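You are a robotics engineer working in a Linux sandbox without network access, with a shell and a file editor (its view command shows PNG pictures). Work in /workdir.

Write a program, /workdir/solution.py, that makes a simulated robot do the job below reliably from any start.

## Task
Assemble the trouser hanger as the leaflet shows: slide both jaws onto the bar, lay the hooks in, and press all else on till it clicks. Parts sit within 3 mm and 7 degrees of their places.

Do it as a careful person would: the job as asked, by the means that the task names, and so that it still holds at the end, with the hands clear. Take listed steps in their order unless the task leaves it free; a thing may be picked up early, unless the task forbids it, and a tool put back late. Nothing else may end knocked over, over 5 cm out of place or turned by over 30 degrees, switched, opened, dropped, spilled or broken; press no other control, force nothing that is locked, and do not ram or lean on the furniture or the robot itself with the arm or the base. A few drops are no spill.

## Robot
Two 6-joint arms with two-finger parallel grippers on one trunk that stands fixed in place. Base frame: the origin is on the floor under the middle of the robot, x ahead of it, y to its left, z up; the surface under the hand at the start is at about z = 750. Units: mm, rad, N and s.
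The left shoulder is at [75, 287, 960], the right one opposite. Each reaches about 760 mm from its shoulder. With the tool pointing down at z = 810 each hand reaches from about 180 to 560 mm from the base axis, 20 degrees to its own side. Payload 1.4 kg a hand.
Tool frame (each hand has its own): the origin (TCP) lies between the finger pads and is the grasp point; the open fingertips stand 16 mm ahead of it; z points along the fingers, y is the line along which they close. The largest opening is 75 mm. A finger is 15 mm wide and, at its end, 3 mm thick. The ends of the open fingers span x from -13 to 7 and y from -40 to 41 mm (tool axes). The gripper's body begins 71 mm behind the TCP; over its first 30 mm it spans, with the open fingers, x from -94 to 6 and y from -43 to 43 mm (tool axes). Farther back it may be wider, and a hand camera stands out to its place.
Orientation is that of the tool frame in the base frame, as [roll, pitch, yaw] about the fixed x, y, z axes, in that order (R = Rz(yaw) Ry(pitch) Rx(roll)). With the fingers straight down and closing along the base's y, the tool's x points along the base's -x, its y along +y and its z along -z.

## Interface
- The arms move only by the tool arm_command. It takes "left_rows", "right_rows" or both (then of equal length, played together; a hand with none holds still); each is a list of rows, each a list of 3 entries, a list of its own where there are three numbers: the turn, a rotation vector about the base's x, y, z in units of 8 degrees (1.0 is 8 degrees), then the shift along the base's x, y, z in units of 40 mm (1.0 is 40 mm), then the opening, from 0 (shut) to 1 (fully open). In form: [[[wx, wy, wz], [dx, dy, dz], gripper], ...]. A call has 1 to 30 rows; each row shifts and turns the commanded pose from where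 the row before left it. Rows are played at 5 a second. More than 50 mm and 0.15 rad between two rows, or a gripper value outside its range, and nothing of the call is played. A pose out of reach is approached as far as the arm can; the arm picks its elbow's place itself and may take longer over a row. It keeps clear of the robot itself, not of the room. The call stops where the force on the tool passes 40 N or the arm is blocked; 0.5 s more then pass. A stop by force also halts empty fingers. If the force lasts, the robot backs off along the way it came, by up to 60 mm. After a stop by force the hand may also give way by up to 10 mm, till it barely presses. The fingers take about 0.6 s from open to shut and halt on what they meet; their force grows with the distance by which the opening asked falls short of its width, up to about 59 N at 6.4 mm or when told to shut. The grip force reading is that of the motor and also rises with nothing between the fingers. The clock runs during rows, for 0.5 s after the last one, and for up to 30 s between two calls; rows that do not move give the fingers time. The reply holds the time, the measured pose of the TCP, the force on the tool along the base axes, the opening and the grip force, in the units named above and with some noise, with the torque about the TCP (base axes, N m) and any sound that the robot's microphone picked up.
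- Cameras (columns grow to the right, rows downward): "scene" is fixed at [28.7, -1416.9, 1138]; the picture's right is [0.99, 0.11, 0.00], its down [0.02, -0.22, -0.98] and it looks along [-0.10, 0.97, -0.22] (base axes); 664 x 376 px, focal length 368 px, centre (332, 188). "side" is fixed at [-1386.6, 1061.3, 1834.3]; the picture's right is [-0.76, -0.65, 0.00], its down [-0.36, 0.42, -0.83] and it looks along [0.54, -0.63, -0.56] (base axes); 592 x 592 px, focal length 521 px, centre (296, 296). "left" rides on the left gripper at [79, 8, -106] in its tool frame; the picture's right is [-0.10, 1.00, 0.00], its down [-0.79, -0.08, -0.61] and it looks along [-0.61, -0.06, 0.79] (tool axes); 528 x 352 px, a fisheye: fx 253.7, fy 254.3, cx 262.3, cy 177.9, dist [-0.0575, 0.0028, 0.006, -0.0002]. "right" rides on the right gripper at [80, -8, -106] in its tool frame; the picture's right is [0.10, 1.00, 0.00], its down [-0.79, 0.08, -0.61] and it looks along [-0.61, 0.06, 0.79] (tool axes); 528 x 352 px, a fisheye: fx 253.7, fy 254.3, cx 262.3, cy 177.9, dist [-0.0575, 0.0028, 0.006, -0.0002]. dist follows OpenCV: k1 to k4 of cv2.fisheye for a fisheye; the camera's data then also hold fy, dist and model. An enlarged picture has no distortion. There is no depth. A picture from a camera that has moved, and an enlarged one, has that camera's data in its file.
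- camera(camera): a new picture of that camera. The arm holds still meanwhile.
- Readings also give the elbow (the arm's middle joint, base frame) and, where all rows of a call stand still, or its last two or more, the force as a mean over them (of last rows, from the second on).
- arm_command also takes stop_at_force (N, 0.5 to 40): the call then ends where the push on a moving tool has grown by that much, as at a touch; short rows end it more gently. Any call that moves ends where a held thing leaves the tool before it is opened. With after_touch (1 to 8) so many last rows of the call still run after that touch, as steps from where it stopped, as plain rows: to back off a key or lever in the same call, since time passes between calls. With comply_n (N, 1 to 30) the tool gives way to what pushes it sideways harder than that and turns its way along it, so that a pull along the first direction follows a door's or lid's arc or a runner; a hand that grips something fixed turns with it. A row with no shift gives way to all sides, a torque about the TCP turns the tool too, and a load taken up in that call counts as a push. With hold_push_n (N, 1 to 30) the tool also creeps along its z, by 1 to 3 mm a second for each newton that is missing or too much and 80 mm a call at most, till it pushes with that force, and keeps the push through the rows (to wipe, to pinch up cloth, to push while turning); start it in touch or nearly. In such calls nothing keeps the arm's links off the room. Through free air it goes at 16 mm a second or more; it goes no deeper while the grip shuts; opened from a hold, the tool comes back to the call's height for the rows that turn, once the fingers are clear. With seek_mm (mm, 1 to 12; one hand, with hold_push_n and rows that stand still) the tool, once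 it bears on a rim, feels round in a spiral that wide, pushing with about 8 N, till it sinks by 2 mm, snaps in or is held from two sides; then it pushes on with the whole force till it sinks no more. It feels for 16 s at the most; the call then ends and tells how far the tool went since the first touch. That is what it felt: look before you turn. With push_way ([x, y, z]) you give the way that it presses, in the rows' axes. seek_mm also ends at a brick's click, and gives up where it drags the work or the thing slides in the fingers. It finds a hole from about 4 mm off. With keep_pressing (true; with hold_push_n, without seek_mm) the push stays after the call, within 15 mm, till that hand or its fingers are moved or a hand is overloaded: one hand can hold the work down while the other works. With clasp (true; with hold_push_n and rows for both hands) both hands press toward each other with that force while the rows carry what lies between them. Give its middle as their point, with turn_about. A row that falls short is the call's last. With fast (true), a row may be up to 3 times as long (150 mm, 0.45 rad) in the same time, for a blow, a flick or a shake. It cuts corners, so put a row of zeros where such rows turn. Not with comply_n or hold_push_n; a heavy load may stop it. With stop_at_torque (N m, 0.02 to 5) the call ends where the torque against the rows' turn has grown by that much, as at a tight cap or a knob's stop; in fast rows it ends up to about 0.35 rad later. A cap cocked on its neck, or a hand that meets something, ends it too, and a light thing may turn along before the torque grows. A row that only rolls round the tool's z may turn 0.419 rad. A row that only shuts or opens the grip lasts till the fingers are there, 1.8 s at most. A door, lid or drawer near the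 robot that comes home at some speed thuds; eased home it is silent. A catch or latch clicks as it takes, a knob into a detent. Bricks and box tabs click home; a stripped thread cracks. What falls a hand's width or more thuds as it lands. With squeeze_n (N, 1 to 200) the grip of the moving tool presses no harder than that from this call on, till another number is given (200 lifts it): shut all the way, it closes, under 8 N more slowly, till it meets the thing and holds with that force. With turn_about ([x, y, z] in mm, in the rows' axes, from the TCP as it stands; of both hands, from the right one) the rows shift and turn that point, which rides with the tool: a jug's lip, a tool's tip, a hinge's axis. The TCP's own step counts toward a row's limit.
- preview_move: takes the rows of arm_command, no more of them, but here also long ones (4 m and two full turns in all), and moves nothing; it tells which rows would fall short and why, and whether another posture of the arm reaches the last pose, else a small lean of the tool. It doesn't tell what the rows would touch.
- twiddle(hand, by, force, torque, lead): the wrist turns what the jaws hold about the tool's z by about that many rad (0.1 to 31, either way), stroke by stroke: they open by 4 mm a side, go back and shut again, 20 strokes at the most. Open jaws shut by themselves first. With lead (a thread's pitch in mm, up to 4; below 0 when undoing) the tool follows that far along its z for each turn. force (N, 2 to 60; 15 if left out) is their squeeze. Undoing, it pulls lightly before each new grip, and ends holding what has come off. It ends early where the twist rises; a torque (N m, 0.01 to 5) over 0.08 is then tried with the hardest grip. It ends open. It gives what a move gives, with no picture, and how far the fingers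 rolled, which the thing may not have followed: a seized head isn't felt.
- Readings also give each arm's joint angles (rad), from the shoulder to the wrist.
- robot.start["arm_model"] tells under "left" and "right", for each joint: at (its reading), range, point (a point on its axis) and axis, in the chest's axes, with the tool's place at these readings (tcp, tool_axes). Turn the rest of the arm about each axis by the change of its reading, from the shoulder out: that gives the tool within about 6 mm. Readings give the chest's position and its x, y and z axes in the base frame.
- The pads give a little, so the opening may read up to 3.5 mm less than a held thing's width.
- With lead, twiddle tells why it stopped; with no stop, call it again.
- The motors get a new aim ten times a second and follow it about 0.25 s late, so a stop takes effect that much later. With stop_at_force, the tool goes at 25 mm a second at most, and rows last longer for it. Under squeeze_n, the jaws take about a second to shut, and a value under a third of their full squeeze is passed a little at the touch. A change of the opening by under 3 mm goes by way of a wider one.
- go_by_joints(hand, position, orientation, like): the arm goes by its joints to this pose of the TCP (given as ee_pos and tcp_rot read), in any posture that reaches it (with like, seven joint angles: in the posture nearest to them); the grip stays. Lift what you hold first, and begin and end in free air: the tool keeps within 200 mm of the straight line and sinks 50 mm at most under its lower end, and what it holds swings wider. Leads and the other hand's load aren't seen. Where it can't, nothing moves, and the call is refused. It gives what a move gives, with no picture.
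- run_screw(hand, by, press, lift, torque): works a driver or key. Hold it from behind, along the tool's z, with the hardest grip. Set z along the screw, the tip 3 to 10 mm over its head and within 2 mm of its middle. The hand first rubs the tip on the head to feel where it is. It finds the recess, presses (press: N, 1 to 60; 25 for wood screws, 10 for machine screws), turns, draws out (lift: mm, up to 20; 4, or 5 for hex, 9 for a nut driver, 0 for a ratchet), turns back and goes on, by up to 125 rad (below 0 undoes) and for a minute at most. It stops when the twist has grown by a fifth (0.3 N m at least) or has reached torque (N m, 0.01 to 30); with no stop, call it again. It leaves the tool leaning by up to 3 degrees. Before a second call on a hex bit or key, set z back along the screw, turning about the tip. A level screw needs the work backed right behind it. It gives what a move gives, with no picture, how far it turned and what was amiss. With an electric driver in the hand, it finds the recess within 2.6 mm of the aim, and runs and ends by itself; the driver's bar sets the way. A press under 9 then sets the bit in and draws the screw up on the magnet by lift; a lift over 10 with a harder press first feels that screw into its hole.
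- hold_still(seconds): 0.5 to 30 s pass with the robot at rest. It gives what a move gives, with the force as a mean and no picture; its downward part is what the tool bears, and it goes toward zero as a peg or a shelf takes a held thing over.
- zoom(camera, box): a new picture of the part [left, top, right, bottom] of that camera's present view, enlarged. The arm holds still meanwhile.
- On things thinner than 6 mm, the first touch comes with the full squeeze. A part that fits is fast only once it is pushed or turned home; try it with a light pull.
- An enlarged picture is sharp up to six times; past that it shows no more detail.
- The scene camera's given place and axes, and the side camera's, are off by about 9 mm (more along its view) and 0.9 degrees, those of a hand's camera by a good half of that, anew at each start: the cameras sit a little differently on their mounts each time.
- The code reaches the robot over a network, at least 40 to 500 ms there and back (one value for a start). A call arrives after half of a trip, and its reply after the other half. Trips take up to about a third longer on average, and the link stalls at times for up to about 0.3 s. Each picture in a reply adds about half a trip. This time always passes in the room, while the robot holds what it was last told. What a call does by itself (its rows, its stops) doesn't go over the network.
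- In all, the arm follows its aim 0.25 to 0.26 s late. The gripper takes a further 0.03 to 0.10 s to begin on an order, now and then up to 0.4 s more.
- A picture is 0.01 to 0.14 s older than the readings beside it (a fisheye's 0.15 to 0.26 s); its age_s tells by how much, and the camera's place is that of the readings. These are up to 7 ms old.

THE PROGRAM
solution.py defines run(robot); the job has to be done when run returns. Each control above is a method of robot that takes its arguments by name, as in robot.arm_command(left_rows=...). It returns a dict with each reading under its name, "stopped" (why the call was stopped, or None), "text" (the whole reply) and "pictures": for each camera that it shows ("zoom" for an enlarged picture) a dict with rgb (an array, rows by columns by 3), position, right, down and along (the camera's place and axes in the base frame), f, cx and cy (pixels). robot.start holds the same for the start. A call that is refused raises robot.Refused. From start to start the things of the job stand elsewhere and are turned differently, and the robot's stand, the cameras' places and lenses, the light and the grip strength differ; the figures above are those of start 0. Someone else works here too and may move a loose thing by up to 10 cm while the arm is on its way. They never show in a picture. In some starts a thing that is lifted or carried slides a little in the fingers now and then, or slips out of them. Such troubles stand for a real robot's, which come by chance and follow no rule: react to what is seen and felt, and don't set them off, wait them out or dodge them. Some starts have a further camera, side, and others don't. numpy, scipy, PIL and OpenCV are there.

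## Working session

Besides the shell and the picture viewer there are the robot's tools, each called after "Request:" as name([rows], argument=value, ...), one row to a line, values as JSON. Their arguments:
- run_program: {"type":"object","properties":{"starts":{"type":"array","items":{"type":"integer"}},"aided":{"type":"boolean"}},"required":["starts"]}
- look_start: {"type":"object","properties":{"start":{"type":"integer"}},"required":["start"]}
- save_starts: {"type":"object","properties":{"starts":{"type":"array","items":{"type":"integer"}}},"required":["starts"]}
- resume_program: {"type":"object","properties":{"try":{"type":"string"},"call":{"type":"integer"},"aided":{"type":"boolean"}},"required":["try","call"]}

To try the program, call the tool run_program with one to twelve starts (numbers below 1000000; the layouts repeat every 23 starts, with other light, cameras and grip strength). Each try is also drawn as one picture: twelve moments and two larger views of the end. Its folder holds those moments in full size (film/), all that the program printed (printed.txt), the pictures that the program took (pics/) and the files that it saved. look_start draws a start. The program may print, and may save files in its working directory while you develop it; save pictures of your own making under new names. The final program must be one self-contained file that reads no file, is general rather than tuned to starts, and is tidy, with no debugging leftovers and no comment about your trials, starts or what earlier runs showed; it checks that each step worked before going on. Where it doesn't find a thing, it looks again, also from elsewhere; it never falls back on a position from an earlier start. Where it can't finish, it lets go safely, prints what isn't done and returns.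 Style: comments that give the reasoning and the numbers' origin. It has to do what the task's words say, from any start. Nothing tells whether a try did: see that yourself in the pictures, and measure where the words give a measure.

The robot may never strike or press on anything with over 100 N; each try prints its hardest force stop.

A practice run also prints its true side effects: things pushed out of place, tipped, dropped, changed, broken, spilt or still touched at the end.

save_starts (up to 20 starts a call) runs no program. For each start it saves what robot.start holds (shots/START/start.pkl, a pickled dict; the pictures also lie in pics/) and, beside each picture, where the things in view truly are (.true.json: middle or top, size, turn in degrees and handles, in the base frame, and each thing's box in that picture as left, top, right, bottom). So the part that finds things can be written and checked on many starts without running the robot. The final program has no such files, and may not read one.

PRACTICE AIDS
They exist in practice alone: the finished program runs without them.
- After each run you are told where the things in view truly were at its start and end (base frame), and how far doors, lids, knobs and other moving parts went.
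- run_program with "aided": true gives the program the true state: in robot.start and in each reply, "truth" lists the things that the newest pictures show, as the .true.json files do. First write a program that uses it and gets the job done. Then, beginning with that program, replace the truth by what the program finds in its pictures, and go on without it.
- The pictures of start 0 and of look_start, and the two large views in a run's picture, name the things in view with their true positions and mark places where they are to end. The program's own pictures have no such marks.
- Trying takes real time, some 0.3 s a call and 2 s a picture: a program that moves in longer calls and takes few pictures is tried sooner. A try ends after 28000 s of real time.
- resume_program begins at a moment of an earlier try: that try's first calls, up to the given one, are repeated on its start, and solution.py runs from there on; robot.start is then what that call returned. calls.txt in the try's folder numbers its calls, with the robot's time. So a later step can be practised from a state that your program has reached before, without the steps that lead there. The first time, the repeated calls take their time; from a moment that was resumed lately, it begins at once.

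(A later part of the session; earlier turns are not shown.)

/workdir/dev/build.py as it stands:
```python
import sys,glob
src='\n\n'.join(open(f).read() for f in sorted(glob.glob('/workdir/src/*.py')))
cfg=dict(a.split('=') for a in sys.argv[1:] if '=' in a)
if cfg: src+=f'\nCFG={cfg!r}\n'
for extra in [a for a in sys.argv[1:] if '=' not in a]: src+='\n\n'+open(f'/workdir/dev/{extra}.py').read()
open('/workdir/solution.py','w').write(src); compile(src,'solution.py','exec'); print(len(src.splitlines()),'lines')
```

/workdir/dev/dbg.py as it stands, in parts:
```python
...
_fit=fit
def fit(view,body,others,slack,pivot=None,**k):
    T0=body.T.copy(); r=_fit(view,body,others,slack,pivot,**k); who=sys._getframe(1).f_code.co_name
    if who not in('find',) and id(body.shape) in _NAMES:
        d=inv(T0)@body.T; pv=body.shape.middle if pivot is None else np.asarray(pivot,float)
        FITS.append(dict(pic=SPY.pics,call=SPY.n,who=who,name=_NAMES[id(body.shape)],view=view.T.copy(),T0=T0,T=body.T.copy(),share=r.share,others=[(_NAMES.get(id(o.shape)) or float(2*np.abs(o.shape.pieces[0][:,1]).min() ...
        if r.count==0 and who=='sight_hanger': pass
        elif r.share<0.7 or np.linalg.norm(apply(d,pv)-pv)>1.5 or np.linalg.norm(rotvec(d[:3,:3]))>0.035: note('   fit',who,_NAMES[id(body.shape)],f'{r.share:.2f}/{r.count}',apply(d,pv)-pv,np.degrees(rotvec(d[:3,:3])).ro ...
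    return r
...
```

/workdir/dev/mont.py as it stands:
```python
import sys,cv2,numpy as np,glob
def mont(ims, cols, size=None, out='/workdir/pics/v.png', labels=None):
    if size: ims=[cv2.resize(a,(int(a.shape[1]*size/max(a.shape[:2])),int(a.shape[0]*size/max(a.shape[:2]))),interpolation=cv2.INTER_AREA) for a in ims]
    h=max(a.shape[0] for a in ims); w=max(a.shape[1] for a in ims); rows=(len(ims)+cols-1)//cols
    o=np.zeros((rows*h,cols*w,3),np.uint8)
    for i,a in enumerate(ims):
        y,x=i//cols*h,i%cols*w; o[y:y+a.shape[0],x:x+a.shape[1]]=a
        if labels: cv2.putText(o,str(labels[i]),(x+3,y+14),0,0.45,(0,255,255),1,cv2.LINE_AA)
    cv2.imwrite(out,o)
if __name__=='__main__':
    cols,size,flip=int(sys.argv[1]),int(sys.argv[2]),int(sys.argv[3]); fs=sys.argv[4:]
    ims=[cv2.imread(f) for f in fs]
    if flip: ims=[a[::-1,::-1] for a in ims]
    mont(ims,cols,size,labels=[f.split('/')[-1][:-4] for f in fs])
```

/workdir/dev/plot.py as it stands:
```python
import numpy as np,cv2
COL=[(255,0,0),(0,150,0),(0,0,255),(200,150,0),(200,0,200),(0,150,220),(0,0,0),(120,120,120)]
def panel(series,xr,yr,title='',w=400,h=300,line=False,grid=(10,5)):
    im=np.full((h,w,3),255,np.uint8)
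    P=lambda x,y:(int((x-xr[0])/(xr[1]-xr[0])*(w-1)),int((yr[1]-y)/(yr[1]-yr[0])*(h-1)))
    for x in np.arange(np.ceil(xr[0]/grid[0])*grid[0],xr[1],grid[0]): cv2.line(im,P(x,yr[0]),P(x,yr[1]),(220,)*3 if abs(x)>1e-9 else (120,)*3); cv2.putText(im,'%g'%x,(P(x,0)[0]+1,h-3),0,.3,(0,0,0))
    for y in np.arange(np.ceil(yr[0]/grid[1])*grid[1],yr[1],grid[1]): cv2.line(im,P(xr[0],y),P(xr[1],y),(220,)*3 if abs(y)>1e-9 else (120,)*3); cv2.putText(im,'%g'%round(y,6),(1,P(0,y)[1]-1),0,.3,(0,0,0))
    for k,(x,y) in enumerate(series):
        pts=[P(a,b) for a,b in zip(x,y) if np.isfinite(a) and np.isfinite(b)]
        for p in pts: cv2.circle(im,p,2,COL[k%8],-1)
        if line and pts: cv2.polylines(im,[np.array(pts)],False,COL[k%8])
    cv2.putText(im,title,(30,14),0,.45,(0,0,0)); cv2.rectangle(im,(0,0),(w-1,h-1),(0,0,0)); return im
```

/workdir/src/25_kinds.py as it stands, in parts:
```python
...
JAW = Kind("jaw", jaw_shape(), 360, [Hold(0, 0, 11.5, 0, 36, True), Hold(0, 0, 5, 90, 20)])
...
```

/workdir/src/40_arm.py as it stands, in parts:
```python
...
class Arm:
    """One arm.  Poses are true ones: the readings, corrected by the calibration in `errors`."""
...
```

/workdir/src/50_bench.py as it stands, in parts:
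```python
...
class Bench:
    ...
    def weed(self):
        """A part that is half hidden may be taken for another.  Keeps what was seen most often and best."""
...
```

```bash
cd /workdir; cat src/70_handling.py src/75_fitting.py src/80_job.py
```

```text
# --------------------------------------------------------------------------------------
# Handling: looking round, taking a part up and putting it down
# --------------------------------------------------------------------------------------

# Fingertips' place, heading and lean (degrees) of the left hand; the right one mirrors them.  Together the
# views show all of the bench that the arms can reach, most of it twice, and the postures are varied enough
# to calibrate the arms.
SURVEY = [((330, 70, 920), -20, 0), ((260, 200, 900), 10, 0), ((340, 250, 900), 40, 0), ((400, 170, 850), 65, 5),
          ((490, 250, 880), 30, 5), ((560, 250, 920), 30, 25), ((450, 310, 880), -40, 0)]
PARKED = ((230, 460, 900), 45, 0)


def mirrored(arm, tip, heading, lean):
    return hand_pose(np.array(tip) * [1, arm.sign, 1], arm.sign * np.radians(heading), np.radians(lean))


def nearest_equal(kind, T, like):
    return min(equal_poses(kind, T), key=lambda equal: abs(wrap(yaw_of(equal) - yaw_of(like))))


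def apart(shape, A, B):
    """How far a point of the shape moves, at most, from pose A to pose B."""
    return np.linalg.norm(apply(A, shape.corners) - apply(B, shape.corners), axis=1).max()


class Handling:
    def __init__(self, robot):
        self.arms = [Arm(robot, side) for side in ("left", "right")]
        self.bench = Bench(self.arms)

    def park(self, arm):
        T = mirrored(arm, *PARKED)
        if np.linalg.norm(arm.T[:3, 3] - T[:3, 3]) > 40:
            arm.travel(T)

    def go(self, arm, T, opening=None):
        """Only one arm is over the work at a time."""
        self.park(self.arms[arm is self.arms[0]])
        arm.travel(T, opening)

    def approach(self, arm, T, opening=None):
        """Goes over a place and makes sure that nothing has been moved there meanwhile."""
        self.go(arm, T, opening)
        before = {part: part.centre for part in self.bench.parts}
        self.bench.scan(arm)
        for part in self.bench.parts:
            if np.linalg.norm(part.centre - before.get(part, np.inf)) > 8 \
                    and np.linalg.norm(part.centre - arm.tip) < part.shape.radius + 90:
                raise Setback(f"the {part} has been moved")

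    def survey(self):
        views = []
        for arm in self.arms:
            best = 0.0
            for station in SURVEY:
                self.go(arm, mirrored(arm, *station), 75 if best < 0.88 else 0)
                if best < 0.88:
                    share, mount = find_fingertips(arm)
                    if share > max(best, 0.5):
                        best = share
                        arm.set_mount(mount)
                views.append((arm, arm.q, arm.body().shape, self.bench.scan(arm, again=True)))
        self.bench.weed()
        for arm, q, hand, view in views:
            view.T = arm.camera(q)
            self.bench.note_mat(view, Body(hand, arm.tool(q)))

    def viewpoints(self, point, height=130):
        """Arms and poses from which to look at a place from several sides."""
        for arm in sorted(self.arms, key=lambda arm: np.linalg.norm(point - arm.kin.shoulder)):
            x, y, _ = point - arm.kin.shoulder
            for turn in (0, 0.9, -0.9):
                heading = math.atan2(y, x) + turn
                for lean in (0, 0.2, 0.4, 0.6):
                    back = 1.3 * height * math.tan(lean) * np.array([math.cos(heading), math.sin(heading)])
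                    T = hand_pose(np.r_[point[:2] - back, TABLE + height], heading, lean)
                    if arm.strain(T) < np.inf:
                        yield arm, T
                        break

    def look_for(self, kind):
        """Looks where the part was last seen, then everywhere, and from other places than before."""
        last_seen = self.bench.last_seen.pop(kind.name, None)
        stations = [] if last_seen is None else list(self.viewpoints(last_seen))[:4]
        for y, x in itertools.product((420, 140, -140, -420), (330, 520, 680)):
            stations += itertools.islice(self.viewpoints(np.array([x, y, TABLE])), 1)
        for arm, T in stations:
            self.go(arm, T, 75)
            self.bench.scan(arm)
            if kind not in self.bench.missing():
                return
        raise Setback(f"a {kind.name} is not to be found")

    def locate(self, arm, part, reach=10):
        """Takes a close look at a part that lies on the bench."""
        view = arm.zoom(part.centre, part.shape.radius + reach)
        body = Body(part.shape, part.T)
        others = [arm.body()] + [other for other in self.bench.parts if other is not part]
        turns = np.arange(-2, 3) * min(3, 100 / part.shape.radius)
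        body.T = best_of(search(view, body, others, reach, turns))[1]
        share = fit(view, body, others, [6, 6, 6, 1.5, 1.5, 5]).share
        if share < 0.55 and part in self.bench.parts:
            self.bench.lose(part)
        if part not in self.bench.parts:
            raise Setback(f"the {part} is no longer where it was")
        self.bench.note(arm, part, inv(view.T) @ body.T, share)

    def pick(self, part, option):
        arm, hold, _, tool = option.grip
        self.approach(arm, option.T @ tool, hold.width + SPARE_OPENING)
        self.locate(arm, part)
        T = nearest_equal(part.kind, part.T, option.T)
        arm.glide(shift(z=min(part.shape.high[2], 15) + 4 - hold.z) @ T @ tool)
        self.locate(arm, part, 5)
        part.T = nearest_equal(part.kind, part.T, option.T)
        part.touched()
        arm.trim(part.T @ tool, TIP, 0.8, 0.7, 1.5)
        if np.linalg.norm(arm.tip - apply(part.T @ tool, TIP)) > 2.5:
            raise Setback(f"the fingers did not get round the {part}")
        arm.fingers(0)
        if abs(arm.width - hold.width) > 5:
            raise Setback(f"the fingers missed the {part}")
        arm.load, arm.grip = part, option.grip
        part.ride_on(arm)
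        part.local = shift(y=-apply(part.local, hold[:3])[1]) @ part.local  # closing has centred it
        arm.rise()
        self.check_load(arm, arm.zoom(part.centre, part.shape.radius + 8), 3)

    def check_load(self, arm, view, reach=2):
        """Finds how the part sits in the fingers.  Its height is known best from where it was taken up."""
        part = arm.load
        result = fit(view, part, [arm.body()] + self.bench.parts, [1.5, 1.5, 0.4, 2, 2, 3], apply(inv(part.local), TIP),
                     (reach, 1.5, 0.8, 0.4, 0.4))
        if result.share < 0.5 or abs(arm.width - arm.grip.hold.width) > 5:
            raise Setback(f"the {part} has slipped")

    def let_go(self, arm, spare=SPARE_OPENING):
        part, arm.load = arm.load, None
        if part:
            part.ride_on(None)
        arm.fingers(arm.width + spare)
        arm.rise()

    def put(self, option):
        arm = option.grip.arm
        part = arm.load
        tool = option.T @ inv(part.local)
        self.approach(arm, tool)
        arm.glide(shift(z=2) @ tool)
        while arm.lowest(arm.T) > -4 and arm.tap(2):
            pass
        self.let_go(arm)
        self.locate(arm, part)
# --------------------------------------------------------------------------------------
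# Fitting a part to the hanger
# --------------------------------------------------------------------------------------

PRESSES = (4, 10, 17, 24)  # N, in turn till it clicks; the joints add up to 10 N, and the arm stops at 40
# Where a part is tried if it catches on a rim: mm along and across the line of sight, which is the less sure.
TRIALS = ((0, 0), (0, 0), (0.9, 0), (-0.9, 0), (0, 0.8), (0, -0.8), (1.8, 0), (-1.8, 0))
JAW_PLAY = 5.0  # the fingers push a jaw without gripping it, so that it can follow the bar


class Fitting(Handling):
    @property
    def frame(self):
        return next(part for part in self.bench.parts if part.kind is FRAME)

    def base_of(self, seat):
        return self.frame if seat.on is None else seat.on.part

    def sight_hanger(self, view, arm, point, reach=0):
        """Locates the hanger, most exactly near a point of it: first as a whole, then the jaws, which have play."""
        frame, others = self.frame, [arm.body()] + self.bench.parts
        frame.touched()
        x, y, _ = apply(frame.T, point)
        frame.T = flat(x, y, yaw_of(frame.T)) @ shift(*-np.asarray(point[:2]))
        if reach:
            frame.T = best_of(search(view, frame, others, reach, (-2, 0, 2), point))[1]
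        if fit(view, frame, others, [3, 3, 0.3, 0.5, 0.5, 3], point, riders=self.bench.riders(frame)).share < 0.45:
            raise Setback("the frame is no longer where it was")
        for jaw in [part for part in self.bench.riders(frame) if part.kind is JAW]:
            fit(view, jaw, others, [1, 0.2, 0.1, 0.3, 0.1, 1], (0, 0, 6), riders=self.bench.riders(jaw))

    def look_at(self, arm, seat, reach=0):
        point = apply(seat.in_frame, seat.key)
        view = arm.zoom(apply(self.frame.T, point) + 10 * UP, 42 if seat.on is None and not reach else 60)
        self.sight_hanger(view, arm, point, reach)
        if arm.load:
            self.check_load(arm, view)
        return view

    def offset(self, seat, part):
        """Where the part's key point is, from its place."""
        return apply(inv(self.base_of(seat).T @ seat.local) @ part.T, seat.key) - seat.key

    def tool_over(self, seat, part, height):
        return self.base_of(seat).T @ seat.local @ shift(z=height) @ inv(part.local)

    def insert(self, seat, option):
        arm = option.grip.arm
        part = arm.load
        part.T = part.T @ inv(option.T) @ nearest_equal(part.kind, option.T, self.frame.T)
        if part.kind is LEVER:  # it hides its jaw, so that is first looked at from beside
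            self.approach(arm, shift(*self.frame.T[:3, 0] * -0.42 * seat.in_frame[0, 3]) @ self.tool_over(seat, part, 0))
            self.look_at(arm, seat, 8)
            self.go(arm, self.tool_over(seat, part, 0))
        else:
            self.approach(arm, self.tool_over(seat, part, 0))
            self.look_at(arm, seat, 8)
        for trial in TRIALS:
            if self.bring_home(arm, seat, trial):
                break
        else:
            raise Setback(f"the {seat} does not go in")
        self.let_go(arm, 9)
        part.ride_on(self.base_of(seat))
        part.local, part.seat, seat.part = seat.local, seat, part
        if not self.sits(self.look_at(arm, seat, 4), arm, seat):
            note("DOES NOT SIT")

    def bring_home(self, arm, seat, trial):
        """One try at lowering the held part past its rims and pressing it home.  True if it got there."""
        part, clicks = arm.load, arm.clicks

        def height():
            return self.offset(seat, part)[2]

        for entry in seat.entries:
            if height() < entry - 2.5 and entry != seat.entries[-1]:
                continue
            self.line_up(arm, seat, entry, trial)
            note('aligned', self.offset(seat, part))
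            while height() > entry - 2 and arm.clicks == clicks and arm.tap(1.5):
                pass
            if height() > max(entry - 2, 2.5):
                arm.press(2)  # enough to slide down a chamfer
            note('entered', self.offset(seat, part))
            if height() > max(entry - 2, 2.5):
                # It stands on the rim, whose height is known.  That tells the distance, which a picture does not.
                sight = part.centre - arm.camera(arm.q)[:3, 3]
                part.T = shift(*sight / sight[2] * np.clip(entry - height(), -2, 0.7)) @ part.T
                note('RIM')
                return False
        if height() > 2.5:
            self.look_at(arm, seat)
            arm.glide(self.tool_over(seat, part, 0), step=3)
        for force in PRESSES if seat.clicks else PRESSES[:1]:
            arm.press(force)
            note('pressed', force, self.offset(seat, part))
            if arm.clicks > clicks or height() > 5:
                break
        return arm.clicks > clicks if seat.clicks else height() < 2.5

    def line_up(self, arm, seat, entry, trial):
        """Holds the part just over a rim, so that the shoulder alone, which also draws it in, lowers it inside."""
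        part, hover = arm.load, 1.7
        if self.offset(seat, part)[2] > entry + 6:
            arm.glide(self.tool_over(seat, part, entry + 3.5))
        for _ in range(6):  # the wrist has some play that no reading shows, so each few pulses need a new look
            self.look_at(arm, seat)
            key, gap = apply(part.local, seat.key), self.offset(seat, part)[2] - entry
            descent = arm.kin.jacobian(arm.q, key)[:3, 1]
            aside = descent[:2] / descent[2] * np.clip(gap, 0.8, 2.6) + (arm.T[:2, :2] @ trial)
            goal = shift(*aside, hover) @ self.tool_over(seat, part, entry)
            if gap < 0.4:
                arm.trim(shift(z=hover - gap) @ arm.T, key, 1.5, 0.9, 3)
            elif arm.trim(goal, key, 0.45, 1.1, 1.0, pulses=0):
                return
            arm.trim(goal, key, 0.35, 0.9, 0.8, pulses=3)

    def sits(self, view, arm, seat):
        """Whether the picture shows the part in its seat."""
        body = Body(seat.kind.shape, seat.part.T)
        others = [arm.body()] + [part for part in self.bench.parts if part is not seat.part]
        share = fit(view, body, others, [1, 1, 1, 1.5, 1.5, 2], seat.key).share
        note('sits', str(seat), share, self.offset(seat, body), np.degrees(rotvec((inv(seat.part.T) @ body.T)[:3, :3])))
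        return share > 0.45 and np.linalg.norm(self.offset(seat, body)) < 2

    def slide_on(self, seat, option):
        """Sets a jaw down just off the bar's end, whose taper leads it on, and pushes it to its place."""
        arm = option.grip.arm
        jaw, frame, start = arm.load, self.frame, seat.stations[0]
        end = (math.copysign(STOP_PLACE, start[0, 3]), 0, 6)

        def look(reach):
            view = arm.zoom(apply(frame.T, end), 75)
            self.sight_hanger(view, arm, end, reach)
            self.check_load(arm, view)
            return frame.T @ start @ inv(jaw.local)

        self.approach(arm, frame.T @ start @ inv(jaw.local))
        arm.glide(shift(z=3) @ look(8))
        arm.trim(shift(z=1) @ look(0), TIP, 1, 1, 1)
        arm.tap(1)
        tool = inv(jaw.local)
        arm.load = None
        jaw.ride_on(frame)
        jaw.seat, seat.part = seat, jaw
        arm.fingers(option.grip.hold.width + JAW_PLAY)
        self.push_jaw(arm, seat, tool)

    def push_jaw(self, arm, seat, tool):
        """With the fingers loosely round the jaw at `tool`, moves it along the bar, looking after each push."""
        jaw, frame, place = seat.part, self.frame, seat.local[0, 3]
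        frame_at_first = frame.T
        for _ in range(10):
            x = jaw.local[0, 3]
            if abs(place - x) < 0.9:
                break
            step = np.clip(place - x, -22, 22) if abs(place - x) > 25 else (place - x) - 2.5 * np.sign(place - x) * (abs(place - x) > 6)
            goal = frame.T @ shift(x + step + np.sign(step) * JAW_PLAY / 2, 0, 1.5) @ tool
            if abs(place - x) > 6:
                arm.glide(goal, step=4)
            else:
                arm.trim(goal, TIP, 0.5, 2, 2, pulses=5)
            jaw.local = shift(step) @ jaw.local
            self.sight_jaw(arm, jaw, abs(step) + 3)
            note('jaw', jaw.local[:3, 3], np.degrees(yaw_of(jaw.local)))
            if apart(frame.shape, frame.T, frame_at_first) > 30:
                raise Setback(f"the {seat} jams and pushes the frame away")
        self.let_go(arm, 4)

    def sight_jaw(self, arm, jaw, reach):
        """Locates a jaw and the frame each by itself."""
        frame, others = self.frame, [arm.body()] + self.bench.parts
        point = (math.copysign(JAW_PLACE, jaw.local[0, 3]), 0, 6)
        view = arm.zoom(apply(frame.T, point), 90)
        jaw.ride_on(None)
        try:
            jaw.T = best_of(search(view, jaw, others, 7, (-3, 0, 3)))[1]
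            share = fit(view, jaw, others, [3, 3, 0.3, 1, 0.5, 3], (0, 0, 6), riders=self.bench.riders(jaw)).share
            self.sight_hanger(view, arm, point, reach)
        finally:
            jaw.ride_on(frame)
        if share < 0.45:
            raise Setback("a jaw is not where it should be")
        return view
# --------------------------------------------------------------------------------------
# The job
# --------------------------------------------------------------------------------------

class Job(Fitting):
    def __init__(self, robot):
        super().__init__(robot)
        self.steps = leaflet_steps()
        self.seats = [seat for step in self.steps for seat in step]
        self.site = None

    def seat_for(self, part):
        """Of two like parts the left one goes to the left seat."""
        seats = sorted((seat for seat in self.seats if seat.kind is part.kind and seat.part is None),
                       key=lambda seat: (self.site @ seat.in_frame)[1, 3])
        parts = sorted((other for other in self.bench.parts if other.kind is part.kind and other.seat is None),
                       key=lambda other: other.centre[1])
        return seats[min(parts.index(part), len(seats) - 1)]

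    def reserved(self):
        """The cells of the map that the hanger, and fingers at work on it, will need."""
        layer = np.zeros(self.bench.CELLS, np.uint8)
        for outline in outlines(FRAME.shape, self.site) + [apply(self.site, footprints(seat)) for seat in self.seats]:
            self.bench.paint(layer, outline, 1, 24)
        return layer > 0

    def obstacles(self, outlines, but):
        return in_the_way([part for part in self.bench.parts
                           if part.carrier is None and part not in (self.frame, but)], outlines)

    def ways_to_seat(self, seat):
        """The grips that seat the part about as easily as the best one does."""
        relief = Relief(self.bench, [part for part in self.bench.parts if part is self.frame or part.seat])
        options = relief.options(seat.kind, self.site @ seat.stations[0], seating=True)
        return [option for option in options if option.effort < min(other.effort for other in options) + 1.5]

    def onward_grips(self, part):
        return [leave._replace(blockers=set()) for leave in self.ways_to_seat(self.seat_for(part))]

    def set_aside(self, part, waiting=()):
        """Moves a part to a free spot from which it can be seated, or first a part that hems it in."""
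        relief = Relief(self.bench, [part])
        takes = [take for take in relief.options(part.kind, part.T) if not take.blockers & set(waiting)]
        way = stopover(relief, part, takes, self.onward_grips(part), self.reserved())
        if way is None:
            raise Setback(f"no way to move the {part}")
        if way[0].blockers:
            self.set_aside(next(iter(way[0].blockers)), (*waiting, part))
        else:
            self.pick(part, way[0])
            self.put(way[1])

    def move_frame(self):
        frame = self.frame
        obstacles = self.obstacles(outlines(FRAME.shape, self.site), frame)
        relief = Relief(self.bench, [part for part in self.bench.parts if part is frame or part.seat])
        way = direct_way(relief.options(FRAME, frame.T), relief.options(FRAME, self.site))
        if way is None:
            raise Setback("no way to move the frame")
        obstacles += way[0].blockers | way[1].blockers
        if obstacles:
            self.set_aside(obstacles[0])
        else:
            self.pick(frame, way[0])
            self.put(way[1])

    def advance(self, seat):
        """Does one handling that brings the seat nearer to being filled."""
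        for kind in (FRAME, seat.kind):
            if kind in self.bench.missing():
                return self.look_for(kind)
        frame = self.frame
        if self.site is None:
            self.site = choose_site(self.bench, frame, [seat for seat in self.seats if seat.part is None])
        if np.abs(apply(frame.T, FRAME.shape.corners) - apply(self.site, FRAME.shape.corners)).max() > 15:
            return self.move_frame()
        self.site = frame.T
        part = next(part for part in self.bench.loose(seat.kind) if self.seat_for(part) is seat)
        leaves = [leave._replace(blockers=leave.blockers - {part}) for leave in self.ways_to_seat(seat)]
        way = direct_way(Relief(self.bench, [part]).options(part.kind, part.T), leaves)
        obstacles = self.obstacles([apply(frame.T, footprints(seat))], part)
        if way is None:
            return self.set_aside(part)
        obstacles += way[0].blockers | way[1].blockers
        if obstacles:
            return self.set_aside(obstacles[0])
        self.pick(part, way[0])
        (self.slide_on if seat.kind is JAW else self.insert)(seat, way[1])
        self.site = frame.T

    def recover(self):
        """After a setback: a part that is still held goes back onto the mat, and the hands go up."""
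        for arm in self.arms:
            part = arm.load
            if part and arm.width < 3:
                arm.load = None
                self.bench.lose(part)
            elif part:
                arm.rise()
                way = stopover(Relief(self.bench, [part]), part, [Option(0, arm.grip, part.T, set())],
                               self.onward_grips(part), self.reserved())
                self.put(way[1])
            elif arm.lowest(arm.T) < CARRY - 6:
                self.let_go(arm, 4)

    def assemble(self):
        for seat in self.seats:
            for _ in range(14):
                try:
                    self.recover()
                    if seat.part is not None:
                        break
                    self.advance(seat)
                except Setback as setback:
                    print(setback)
            else:
                print("gave up at", seat)
                return
        for arm in self.arms:
            self.park(arm)
        print("done")
```

```bash
cd /workdir; cat >> dev/dbg.py <<'EOF'
_lc=load_checkpoint
def load_checkpoint(f):
    n,job=_lc(f)
    if '/013_' in f: job.bench.weed()
    if not hasattr(job.bench,'last_seen'): job.bench.last_seen={}
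    for a in job.arms:
        if not hasattr(a,'clicks'): a.breakaway=Arm.BREAKAWAY; a.clicks=0
    if '/015_' in f:
        for p in job.bench.parts:
            if p.seat is not None and p.kind is not JAW: p.local=p.seat.local
    return n,job
EOF
python3 dev/build.py dbg resume=015_start2
```

```text
1964 lines
```

Request:
resume_program(try="015_start2", call=702)

```text
start 2: the program ran to its end; ended at 885 s after 19 calls; force stops 0; side effects: hanger lever0 is still touched; picture: runs/018_start2/film.png
truly, at the start (base frame, mm): white hanger frame middle [407.0, -60.0, 759.0], turned -90.0 degrees; large grey hook middle [559.0, 40.0, 755.0], turned 69.0 degrees; small grey hook middle [275.0, -199.0, 756.0], turned -6.0 degrees; blue hanger jaw middle [436.0, 174.0, 761.0], turned 47.0 degrees; blue hanger jaw middle [433.0, -432.0, 761.0], turned 116.0 degrees; white neck cover middle [292.0, 101.0, 757.0], turned 62.0 degrees; red size button middle [495.0, -180.0, 755.0], turned -161.0 degrees; black grip pad middle [288.0, 251.0, 754.0], turned 130.0 degrees; white hanger lever middle [343.0, 345.0, 754.0], turned 105.0 degrees; wide steel spring middle [563.0, 205.0, 760.0], turned -123.0 degrees; grey end stop middle [342.0, -71.0, 757.0], turned -106.0 degrees; black grip pad middle [341.0, -23.0, 754.0], turned 96.0 degrees; white hanger lever middle [549.0, -89.0, 754.0], turned -178.0 degrees; wide steel spring middle [477.0, -342.0, 760.0], turned -27.0 degrees; grey end stop middle [233.0, 77.0, 757.0], turned 131.0 degrees; blue packet middle [325.0, 465.0, 758.0], turned -6.0 degrees
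truly, at the end (base frame, mm): white hanger frame middle [407.0, -61.0, 759.0], turned -89.0 degrees; large grey hook middle [459.0, -60.0, 755.0], turned -90.0 degrees; small grey hook middle [366.0, -61.0, 756.0], turned -90.0 degrees; blue hanger jaw middle [377.0, 58.0, 761.0], turned -90.0 degrees; blue hanger jaw middle [380.0, -179.0, 761.0], turned -89.0 degrees; white neck cover middle [422.0, -60.0, 759.0], turned 90.0 degrees; red size button middle [395.0, -61.0, 767.0], turned 59.0 degrees; black grip pad middle [341.0, 57.0, 757.0], turned 90.0 degrees; white hanger lever middle [338.0, 302.0, 790.0], turned -180.0 degrees; wide steel spring middle [563.0, 205.0, 760.0], turned -123.0 degrees; grey end stop middle [396.0, -216.0, 757.0], turned -89.0 degrees; black grip pad middle [344.0, -179.0, 757.0], turned 91.0 degrees; white hanger lever middle [549.0, -89.0, 754.0], turned -178.0 degrees; wide steel spring middle [477.0, -342.0, 760.0], turned -27.0 degrees; grey end stop middle [393.0, 94.0, 757.0], turned 91.0 degrees; blue packet middle [325.0, 465.0, 758.0], turned -6.0 degrees
resume /workdir/runs/015_start2/ck_861.6.pkl 861.7
eat)); return _advance(self,seat)
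                                                                                  ~~~~~~~~^^^^^^^^^^^
  File "solution.py", line 1825, in advance
    self.pick(part, way[0])
    ~~~~~~~~~^^^^^^^^^^^^^^
  File "solution.py", line 1907, in g
    def g(self,*a,**k): note('>>',name,*map(_show,a)); return f(self,*a,**k)
                                                              ~^^^^^^^^^^^^^
  File "solution.py", line 1523, in pick
    self.check_load(arm, arm.zoom(part.centre, part.shape.radius + 8), 3)
    ~~~~~~~~~~~~~~~^^^^^^^^^^^^^^^^^^^^^^^^^^^^^^^^^^^^^^^^^^^^^^^^^^^^^^
  File "solution.py", line 1528, in check_load
    result = fit(view, part, [arm.body()] + self.bench.parts, [1.5, 1.5, 0.4, 2, 2, 3], apply(inv(part.local), TIP),
                 (reach, 1.5, 0.8, 0.4, 0.4))
TypeError: fit() takes from 4 to 5 positional arguments but 6 were given

real 41 cpu 2
```

```bash
cd /workdir; sed -i 's/^def fit(view,body,others,slack,pivot=None,\*\*k):/def fit(view,body,others,slack,pivot=None,*aa,**k):/; s/r=_fit(view,body,others,slack,pivot,\*\*k)/r=_fit(view,body,others,slack,pivot,*aa,**k)/' dev/dbg.py; python3 dev/build.py dbg resume=015_start2; python3 -m pyflakes solution.py 2>&1 | head -20
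```

```text
1964 lines
python3.13: No module named pyflakes
```

Request:
resume_program(try="015_start2", call=702)

```text
start 2: the program ran to its end; ended at 1113 s after 215 calls; force stops 0; side effects: none; picture: runs/019_start2/film.png
truly, at the start (base frame, mm): white hanger frame middle [407.0, -60.0, 759.0], turned -90.0 degrees; large grey hook middle [559.0, 40.0, 755.0], turned 69.0 degrees; small grey hook middle [275.0, -199.0, 756.0], turned -6.0 degrees; blue hanger jaw middle [436.0, 174.0, 761.0], turned 47.0 degrees; blue hanger jaw middle [433.0, -432.0, 761.0], turned 116.0 degrees; white neck cover middle [292.0, 101.0, 757.0], turned 62.0 degrees; red size button middle [495.0, -180.0, 755.0], turned -161.0 degrees; black grip pad middle [288.0, 251.0, 754.0], turned 130.0 degrees; white hanger lever middle [343.0, 345.0, 754.0], turned 105.0 degrees; wide steel spring middle [563.0, 205.0, 760.0], turned -123.0 degrees; grey end stop middle [342.0, -71.0, 757.0], turned -106.0 degrees; black grip pad middle [341.0, -23.0, 754.0], turned 96.0 degrees; white hanger lever middle [549.0, -89.0, 754.0], turned -178.0 degrees; wide steel spring middle [477.0, -342.0, 760.0], turned -27.0 degrees; grey end stop middle [233.0, 77.0, 757.0], turned 131.0 degrees; blue packet middle [325.0, 465.0, 758.0], turned -6.0 degrees
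truly, at the end (base frame, mm): white hanger frame middle [409.0, -61.0, 759.0], turned -91.0 degrees; large grey hook middle [462.0, -61.0, 755.0], turned -89.0 degrees; small grey hook middle [368.0, -61.0, 756.0], turned -91.0 degrees; blue hanger jaw middle [382.0, 57.0, 761.0], turned -91.0 degrees; blue hanger jaw middle [379.0, -178.0, 761.0], turned -90.0 degrees; white neck cover middle [424.0, -61.0, 759.0], turned 89.0 degrees; red size button middle [397.0, -61.0, 767.0], turned 58.0 degrees; black grip pad middle [346.0, 57.0, 757.0], turned 90.0 degrees; white hanger lever middle [382.0, 57.0, 765.0], turned -90.0 degrees; wide steel spring middle [374.0, 57.0, 761.0], turned -90.0 degrees; grey end stop middle [395.0, -216.0, 757.0], turned -90.0 degrees; black grip pad middle [343.0, -178.0, 757.0], turned 89.0 degrees; white hanger lever middle [379.0, -178.0, 765.0], turned -90.0 degrees; wide steel spring middle [371.0, -178.0, 761.0], turned -89.0 degrees; grey end stop middle [398.0, 94.0, 757.0], turned 90.0 degrees; blue packet middle [325.0, 465.0, 758.0], turned -6.0 degrees
resume /workdir/runs/015_start2/ck_861.6.pkl 861.7
done
real 606 cpu 10
```

```bash
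cd /workdir; dev/lg 019_start2
```

```text
[702 p0] >> pick lever <left lean 0 cost 0.4 at [351. 284.] 180>
[705 p1] REPLY {'taken': ''} 
[719 p6] >> insert lever on the left <left lean 0 cost 0.3 at [404.  53.] -90>
[721 p7] REPLY {'taken': ''} 
[722 p8]    fit sight_hanger frame 0.63/723 [-0.59  0.06 -0.04] [ 0.4 -1.5 -0.8]
[722 p8]    fit sight_hanger jaw 0.82/486 [-1.97  0.02  0.04] [0.3 0.  1.6]
[729 p10] aligned [ 0.49  1.25 10.5 ]
[733 p10] entered [-1.32 -0.7   5.27]
[736 p11] REPLY {'heard': 'snap'} 
[736 p11] pressed 4 [ 0.05 -0.16  0.62]
[739 p12] sits lever on the left 0.96 [-0.06  0.03  0.46] [0.66 0.16 0.1 ]
[739 p12] >> pick lever <right lean -10 cost 1.0 at [ 560. -111.] -178>
[742 p13] REPLY {'taken': ''} 
[763 p17] >> insert lever on the right <right lean -10 cost 0.5 at [ 404. -182.] -90>
[766 p18] REPLY {'taken': ''} 
[767 p19]    fit sight_hanger frame 0.51/654 [-0.58 -0.53 -0.03] [ 0.6 -0.5 -0.4]
[767 p19]    fit sight_hanger jaw 0.50/461 [-0.08 -0.05 -0.02] [0.1 0.  0.1]
[770 p20]    fit sight_hanger jaw 0.37/91 [-0.98  0.07  0.  ] [-0.   0.  -0.6]
[772 p21]    fit sight_hanger jaw 0.35/89 [0.04 0.05 0.  ] [-0.  0. -0.]
[772 p21] aligned [-0.54  0.97  9.99]
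[777 p21] entered [-0.2   0.03  8.53]
[777 p21] RIM
[778 p22]    fit sight_hanger jaw 0.38/62 [-0.02  0.03  0.  ] [-0.  0.  0.]
[782 p23]    fit sight_hanger jaw 0.34/87 [-0.1   0.01  0.  ] [-0.   0.   0.1]
[785 p24]    fit sight_hanger jaw 0.39/89 [0.01 0.   0.  ] [-0. -0. -0.]
[787 p25]    fit sight_hanger jaw 0.37/92 [ 0.05 -0.02  0.  ] [-0.  -0.  -0.1]
[790 p26]    fit sight_hanger jaw 0.38/90 [ 0.03 -0.    0.  ] [-0. -0. -0.]
[790 p26] aligned [-0.55  1.19 10.55]
[795 p26] entered [-1.03 -0.86  8.48]
[795 p26] RIM
[796 p27]    fit sight_hanger jaw 0.40/62 [ 0.03 -0.01  0.  ] [ 0. -0. -0.]
[803 p28]    fit sight_hanger jaw 0.38/62 [-0.02  0.03  0.  ] [-0. -0. -0.]
[806 p29]    fit sight_hanger jaw 0.40/65 [-0.06  0.03  0.  ] [-0.   0.   0.1]
[808 p30]    fit sight_hanger jaw 0.39/63 [0.08 0.02 0.  ] [-0.  -0.  -0.1]
[808 p30] aligned [-0.48  0.06  9.83]
[811 p30] entered [-0.19 -1.9   6.18]
[812 p31]    fit sight_hanger jaw 0.46/49 [-0.08  0.01  0.  ] [-0.  -0.   0.1]
[814 p31] REPLY {'heard': 'snap'} 
[814 p31] pressed 4 [-0.61 -1.27  0.93]
[817 p32]    fit sight_hanger frame 0.55/717 [-0.69 -0.01 -0.28] [-0.  -0.3 -0. ]
[817 p32]    fit sight_hanger jaw 0.49/434 [-0.27 -0.11  0.02] [-0.1  0.   0.4]
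[817 p32]    fit sits lever 0.94/306 [ 0.09 -2.33  0.96] [ 0.7  0.4 -0.1]
[817 p32] sits lever on the right 0.94 [ 0.09 -2.33  0.96] [ 0.67  0.38 -0.09]
[817 p32] DOES NOT SIT
[817 p32] >> pick spring <left lean 20 cost 1.6 at [577. 200.] -123>
[820 p33] REPLY {'taken': ''} 
[821 p34]    fit locate spring 0.94/250 [-0.08 -0.4  -0.7 ] [-0.1  0.4 -3.2]
[823 p35]    fit locate spring 0.91/253 [-0.26 -0.11 -0.44] [-0.1  0.3 -2.9]
[829 p36] >> insert spring on the left <left lean 20 cost 1.5 at [381.  55.] -90>
[832 p37] REPLY {'taken': ''} 
[841 p41] aligned [ 0.39  1.13 21.01]
[843 p41] entered [-1.38 -0.32 16.32]
[848 p43]    fit sight_hanger frame 0.92/1048 [ 0.47  2.36 -0.02] [0.2 0.3 0.4]
[858 p46] aligned [0.64 1.   4.14]
[863 p46] REPLY {'heard': 'snap'} 
[863 p46] entered [0.54 0.06 1.13]
[864 p46] pressed 4 [0.34 0.17 1.03]
[867 p47]    fit sight_hanger frame 0.84/1312 [ 1.83 -0.52  0.01] [0.4 0.5 1.9]
[867 p47]    fit sits spring 0.58/137 [ 0.23 -0.42  0.14] [ 0.6 -0.2  0.3]
[867 p47] sits spring on the left 0.58 [ 0.23 -0.42  0.14] [ 0.59 -0.16  0.28]
[867 p47] >> pick spring <right lean 0 cost 0.3 at [ 483. -348.] -28>
[870 p48] REPLY {'taken': ''} 
[878 p51]    fit check_load spring 0.80/189 [0.   1.61 0.19] [0.2 0.8 0.7]
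[878 p51] >> insert spring on the right <right lean 0 cost 0.3 at [ 384. -183.] -90>
[881 p52] REPLY {'taken': ''} 
[883 p54]    fit sight_hanger frame 0.70/838 [-0.42 -1.85 -0.05] [ 0.7 -0.3 -1.3]
[883 p54]    fit sight_hanger jaw 0.60/328 [-0.43 -0.52 -0.02] [0.3 0.  0.5]
[897 p58] aligned [-0.07  1.19 20.47]
[900 p58] entered [ 0.42 -0.81 16.81]
[904 p60] aligned [-0.31  1.02  4.17]
[912 p60] entered [ 0.27 -0.5   1.12]
[913 p60] REPLY {'heard': 'snap'} 
[913 p60] pressed 4 [0.28 0.01 0.32]
[916 p61] sits spring on the right 0.75 [-0.22 -0.07  0.43] [-0.35 -0.2   0.06]
```

View /workdir/runs/019_start2/film.png

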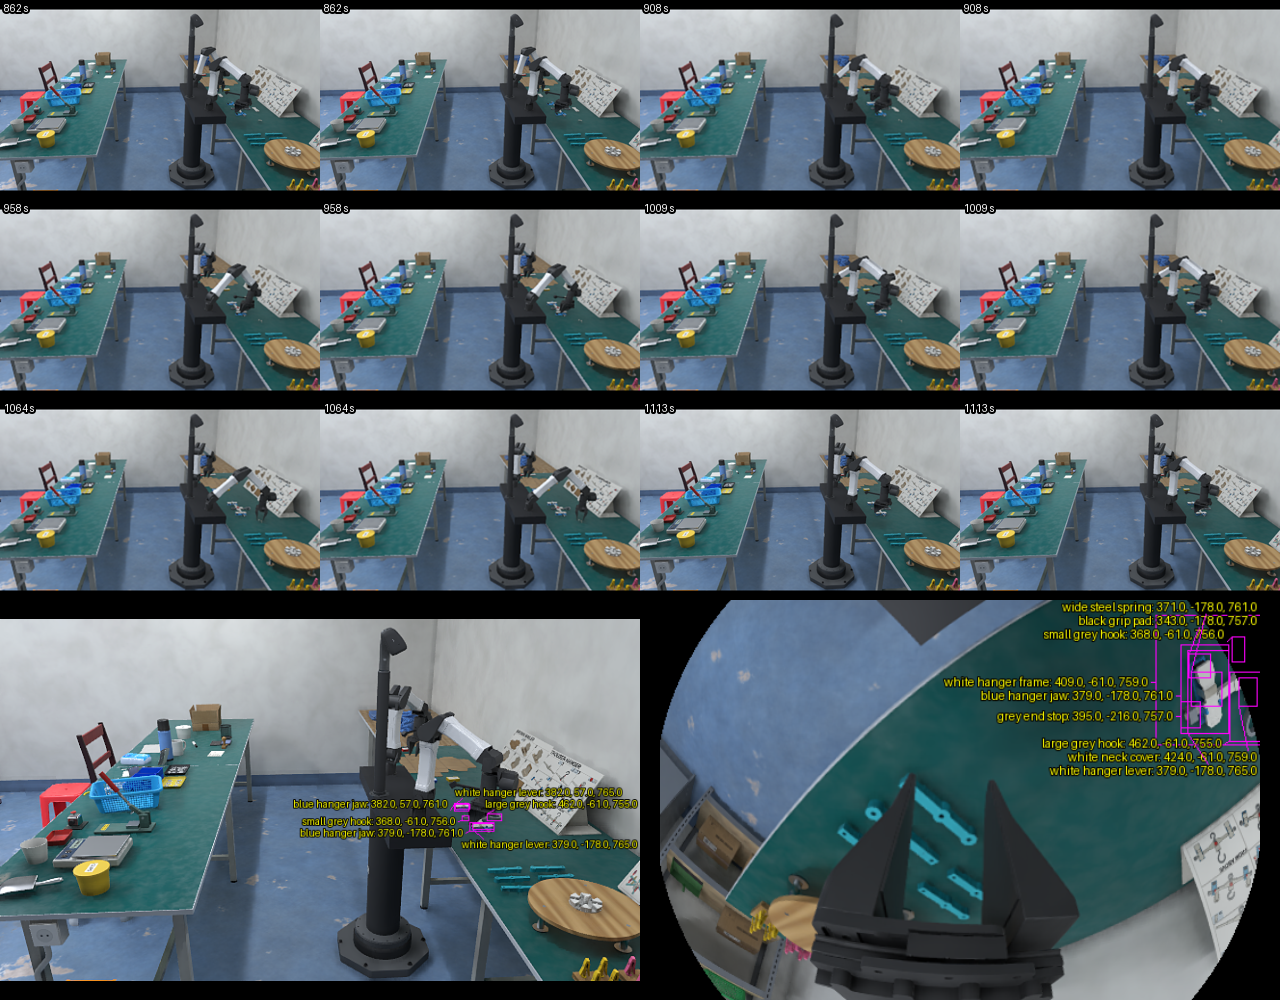

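```bash
cd /workdir; cat dev/L.py dev/ov.py; python3 dev/ov.py 2 700 019_start2 19 32 8 54
```

```text
import sys,os,json,glob,pickle,time; sys.path.insert(0,'/workdir/dev')
from mont import mont
from plot import panel
for _f in sorted(glob.glob('/workdir/src/*.py')): exec(compile(open(_f).read(),_f,'exec'))
np.set_printoptions(precision=2, suppress=True, linewidth=200)
KIND={'white hanger frame':'frame','large grey hook':'large hook','small grey hook':'small hook','blue hanger jaw':'jaw','white neck cover':'cover','red size button':'button','black grip pad':'pad','white hanger lever':'lever','wide steel spring':'spring','grey end stop':'stop'}
def draw(view,bodies,others=(),up=1,flip=True,crop=False):
    im=cv2.resize(view.rgb[:,:,::-1],None,fx=up,fy=up,interpolation=cv2.INTER_CUBIC); allp=[]
    for b in bodies:
        e=visible_edges(view,b,list(others)+list(bodies),3000)
        if not len(e.points): continue
        off,st,no=match_edges(view,e,b.shape.colour,0.4); ok=(st>0.15)&(np.abs(off)<3*no)
        P=view.project(e.points)*up; allp.append(P)
        for p,o in zip(P,ok): cv2.circle(im,(int((p[0]-.5)*16),int((p[1]-.5)*16)),14,(0,255,0) if o else (0,0,255),-1,cv2.LINE_AA,4)
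    if crop and allp:
        P=np.vstack(allp); lo=np.maximum(P.min(0)-15,0).astype(int); hi=(P.max(0)+15).astype(int); im=im[lo[1]:hi[1],lo[0]:hi[0]]
    return np.ascontiguousarray(im[::-1,::-1]) if flip else im
def true_pose(t,shape):
    return flat(*t['centre'][:2],np.radians(t['yaw']))@shift(-shape.middle[0],-shape.middle[1])
def truth_of(s):
    T={}
    for f in glob.glob(f'/workdir/shots/{s}/pics/*.true.json'):
        for t in json.load(open(f))['things']:
            if t['name'] in KIND: T[(t['name'],tuple(t['centre']))]=t
    return list(T.values())
def loadpic(f):
    c=json.load(open(f[:-4]+'.json')); c['rgb']=cv2.imread(f)[:,:,::-1].copy(); return c
class _R: pass
def replay(run):
    D=pickle.load(open(f'/workdir/runs/{run}/data.pkl','rb')); r=_R(); r.start=D['start']
    fs=[f for f in sorted(glob.glob(f'/workdir/runs/{run}/pics/*.png')) if not os.path.basename(f).startswith('000')]
    L=[l for l in D['log'] if l['what'] in('wide','fingers','blob')]; assert len(L)==len(fs),(len(L),len(fs))
    for l,f in zip(L,fs): l['file']=f
    return D,{s:Arm(r,s) for s in('left','right')}
GOOD=(0,1,2,3,4,5,6,8,10,11)
OFFLINE=1
_plain={k:globals()[k] for k in('fit','find_fingertips')}
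exec(open('/workdir/dev/dbg.py').read()); globals().update(_plain)
def rundata(run):
    D=pickle.load(open(f'/workdir/runs/{run}/data.pkl','rb'))
    D['files']=[None]+sorted([f for f in glob.glob(f'/workdir/runs/{run}/pics/*.png') if not os.path.basename(f).startswith('000')],key=lambda f:int(os.path.basename(f).split('_')[0]))
    n=sum(c[1] in('zoom','camera') for c in D['calls']); D['files']=[None]+D['files'][len(D['files'])-n:]
    return D
def ck(run,k=-1):
    global SPY
    r=_R(); r.start={'time_s':0}; r.Refused=None; SPY=Spy(r)
    fs=sorted(glob.glob(f'/workdir/runs/{run}/ck_*.pkl'),key=lambda f:float(f.split('ck_')[1][:-4])); return load_checkpoint(fs[k])[1]
BYNAME={k.name:k for k in KINDS}
def refit(D,f):
    v=View(loadpic(D['files'][f['pic']]),f['view']); O=[Body(BYNAME[n].shape if isinstance(n,str) else hand_shape(round(n)),T) for n,T in f['others']]
    return v,Body(BYNAME[f['name']].shape,f['T'].copy()),O
def overlay(D,pic):
    F=[f for f in D['fits'] if f['pic']==pic]
    if not F: return np.ascontiguousarray(cv2.imread(D['files'][pic])[::-1,::-1])
    F=list({(f['name'],f['who']):f for f in F}.values())
    im=cv2.imread(D['files'][pic])
    for f,col in zip(F,[(0,255,0),(0,255,255),(255,255,0),(255,0,255)]*3):
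        v,b,O=refit(D,f); e=visible_edges(v,b,O,3000)
        if not len(e.points): continue
        off,st,no=match_edges(v,e,b.shape.colour,0.4); ok=(st>0.15)&(np.abs(off)<3*no)
        for p,o in zip(v.project(e.points),ok): cv2.circle(im,(int((p[0]-.5)*16),int((p[1]-.5)*16)),16,col if o else (0,0,255),-1,cv2.LINE_AA,4)
    return np.ascontiguousarray(im[::-1,::-1])
def pulses(run,base=None):
    D=rundata(run); j=ck(run,0); A={a.side:a for a in j.arms}; out=[]
    n0=int(open(f'/workdir/runs/{run}/log.txt').read().split('CHECKPOINT call ')[1].split()[0])
    if D['start']['time_s']==0:
        rr=_R(); rr.start=D['start']; n0=0; old=A; A={s:Arm(rr,s) for s in A}
        for s in A: A[s].errors=old[s].errors
    for n,name,who,k,r in D['calls']:
        if name!='arm_command' or n<=n0: continue
        side='left' if 'left_rows' in k else 'right'; a=A[side]; q0=a.q; prev=a.kin.inverse(a.aim); aims=[]
        for w,d,g in k[side+'_rows']:
            a.aim=pose(rot(np.radians(w)*8)@a.aim[:3,:3],a.aim[:3,3]+np.array(d)*40); aims.append(a.kin.inverse(a.aim))
        a.read(r); out.append(dict(n=n,who=who,side=side,q0=q0,prev=prev,aims=np.array(aims),q=a.q,f=a.force,w=a.width,tip=a.tip,lev=a.leverage(a.q),r=r))
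    return out
exec(open('/workdir/dev/L.py').read())
ims=[];lab=[]
for a in sys.argv[3:]:
    if 'start' in a: D=rundata(a)
    else: ims.append(overlay(D,int(a))); lab.append(a)
mont(ims,int(sys.argv[1]),int(sys.argv[2]),labels=lab)
```

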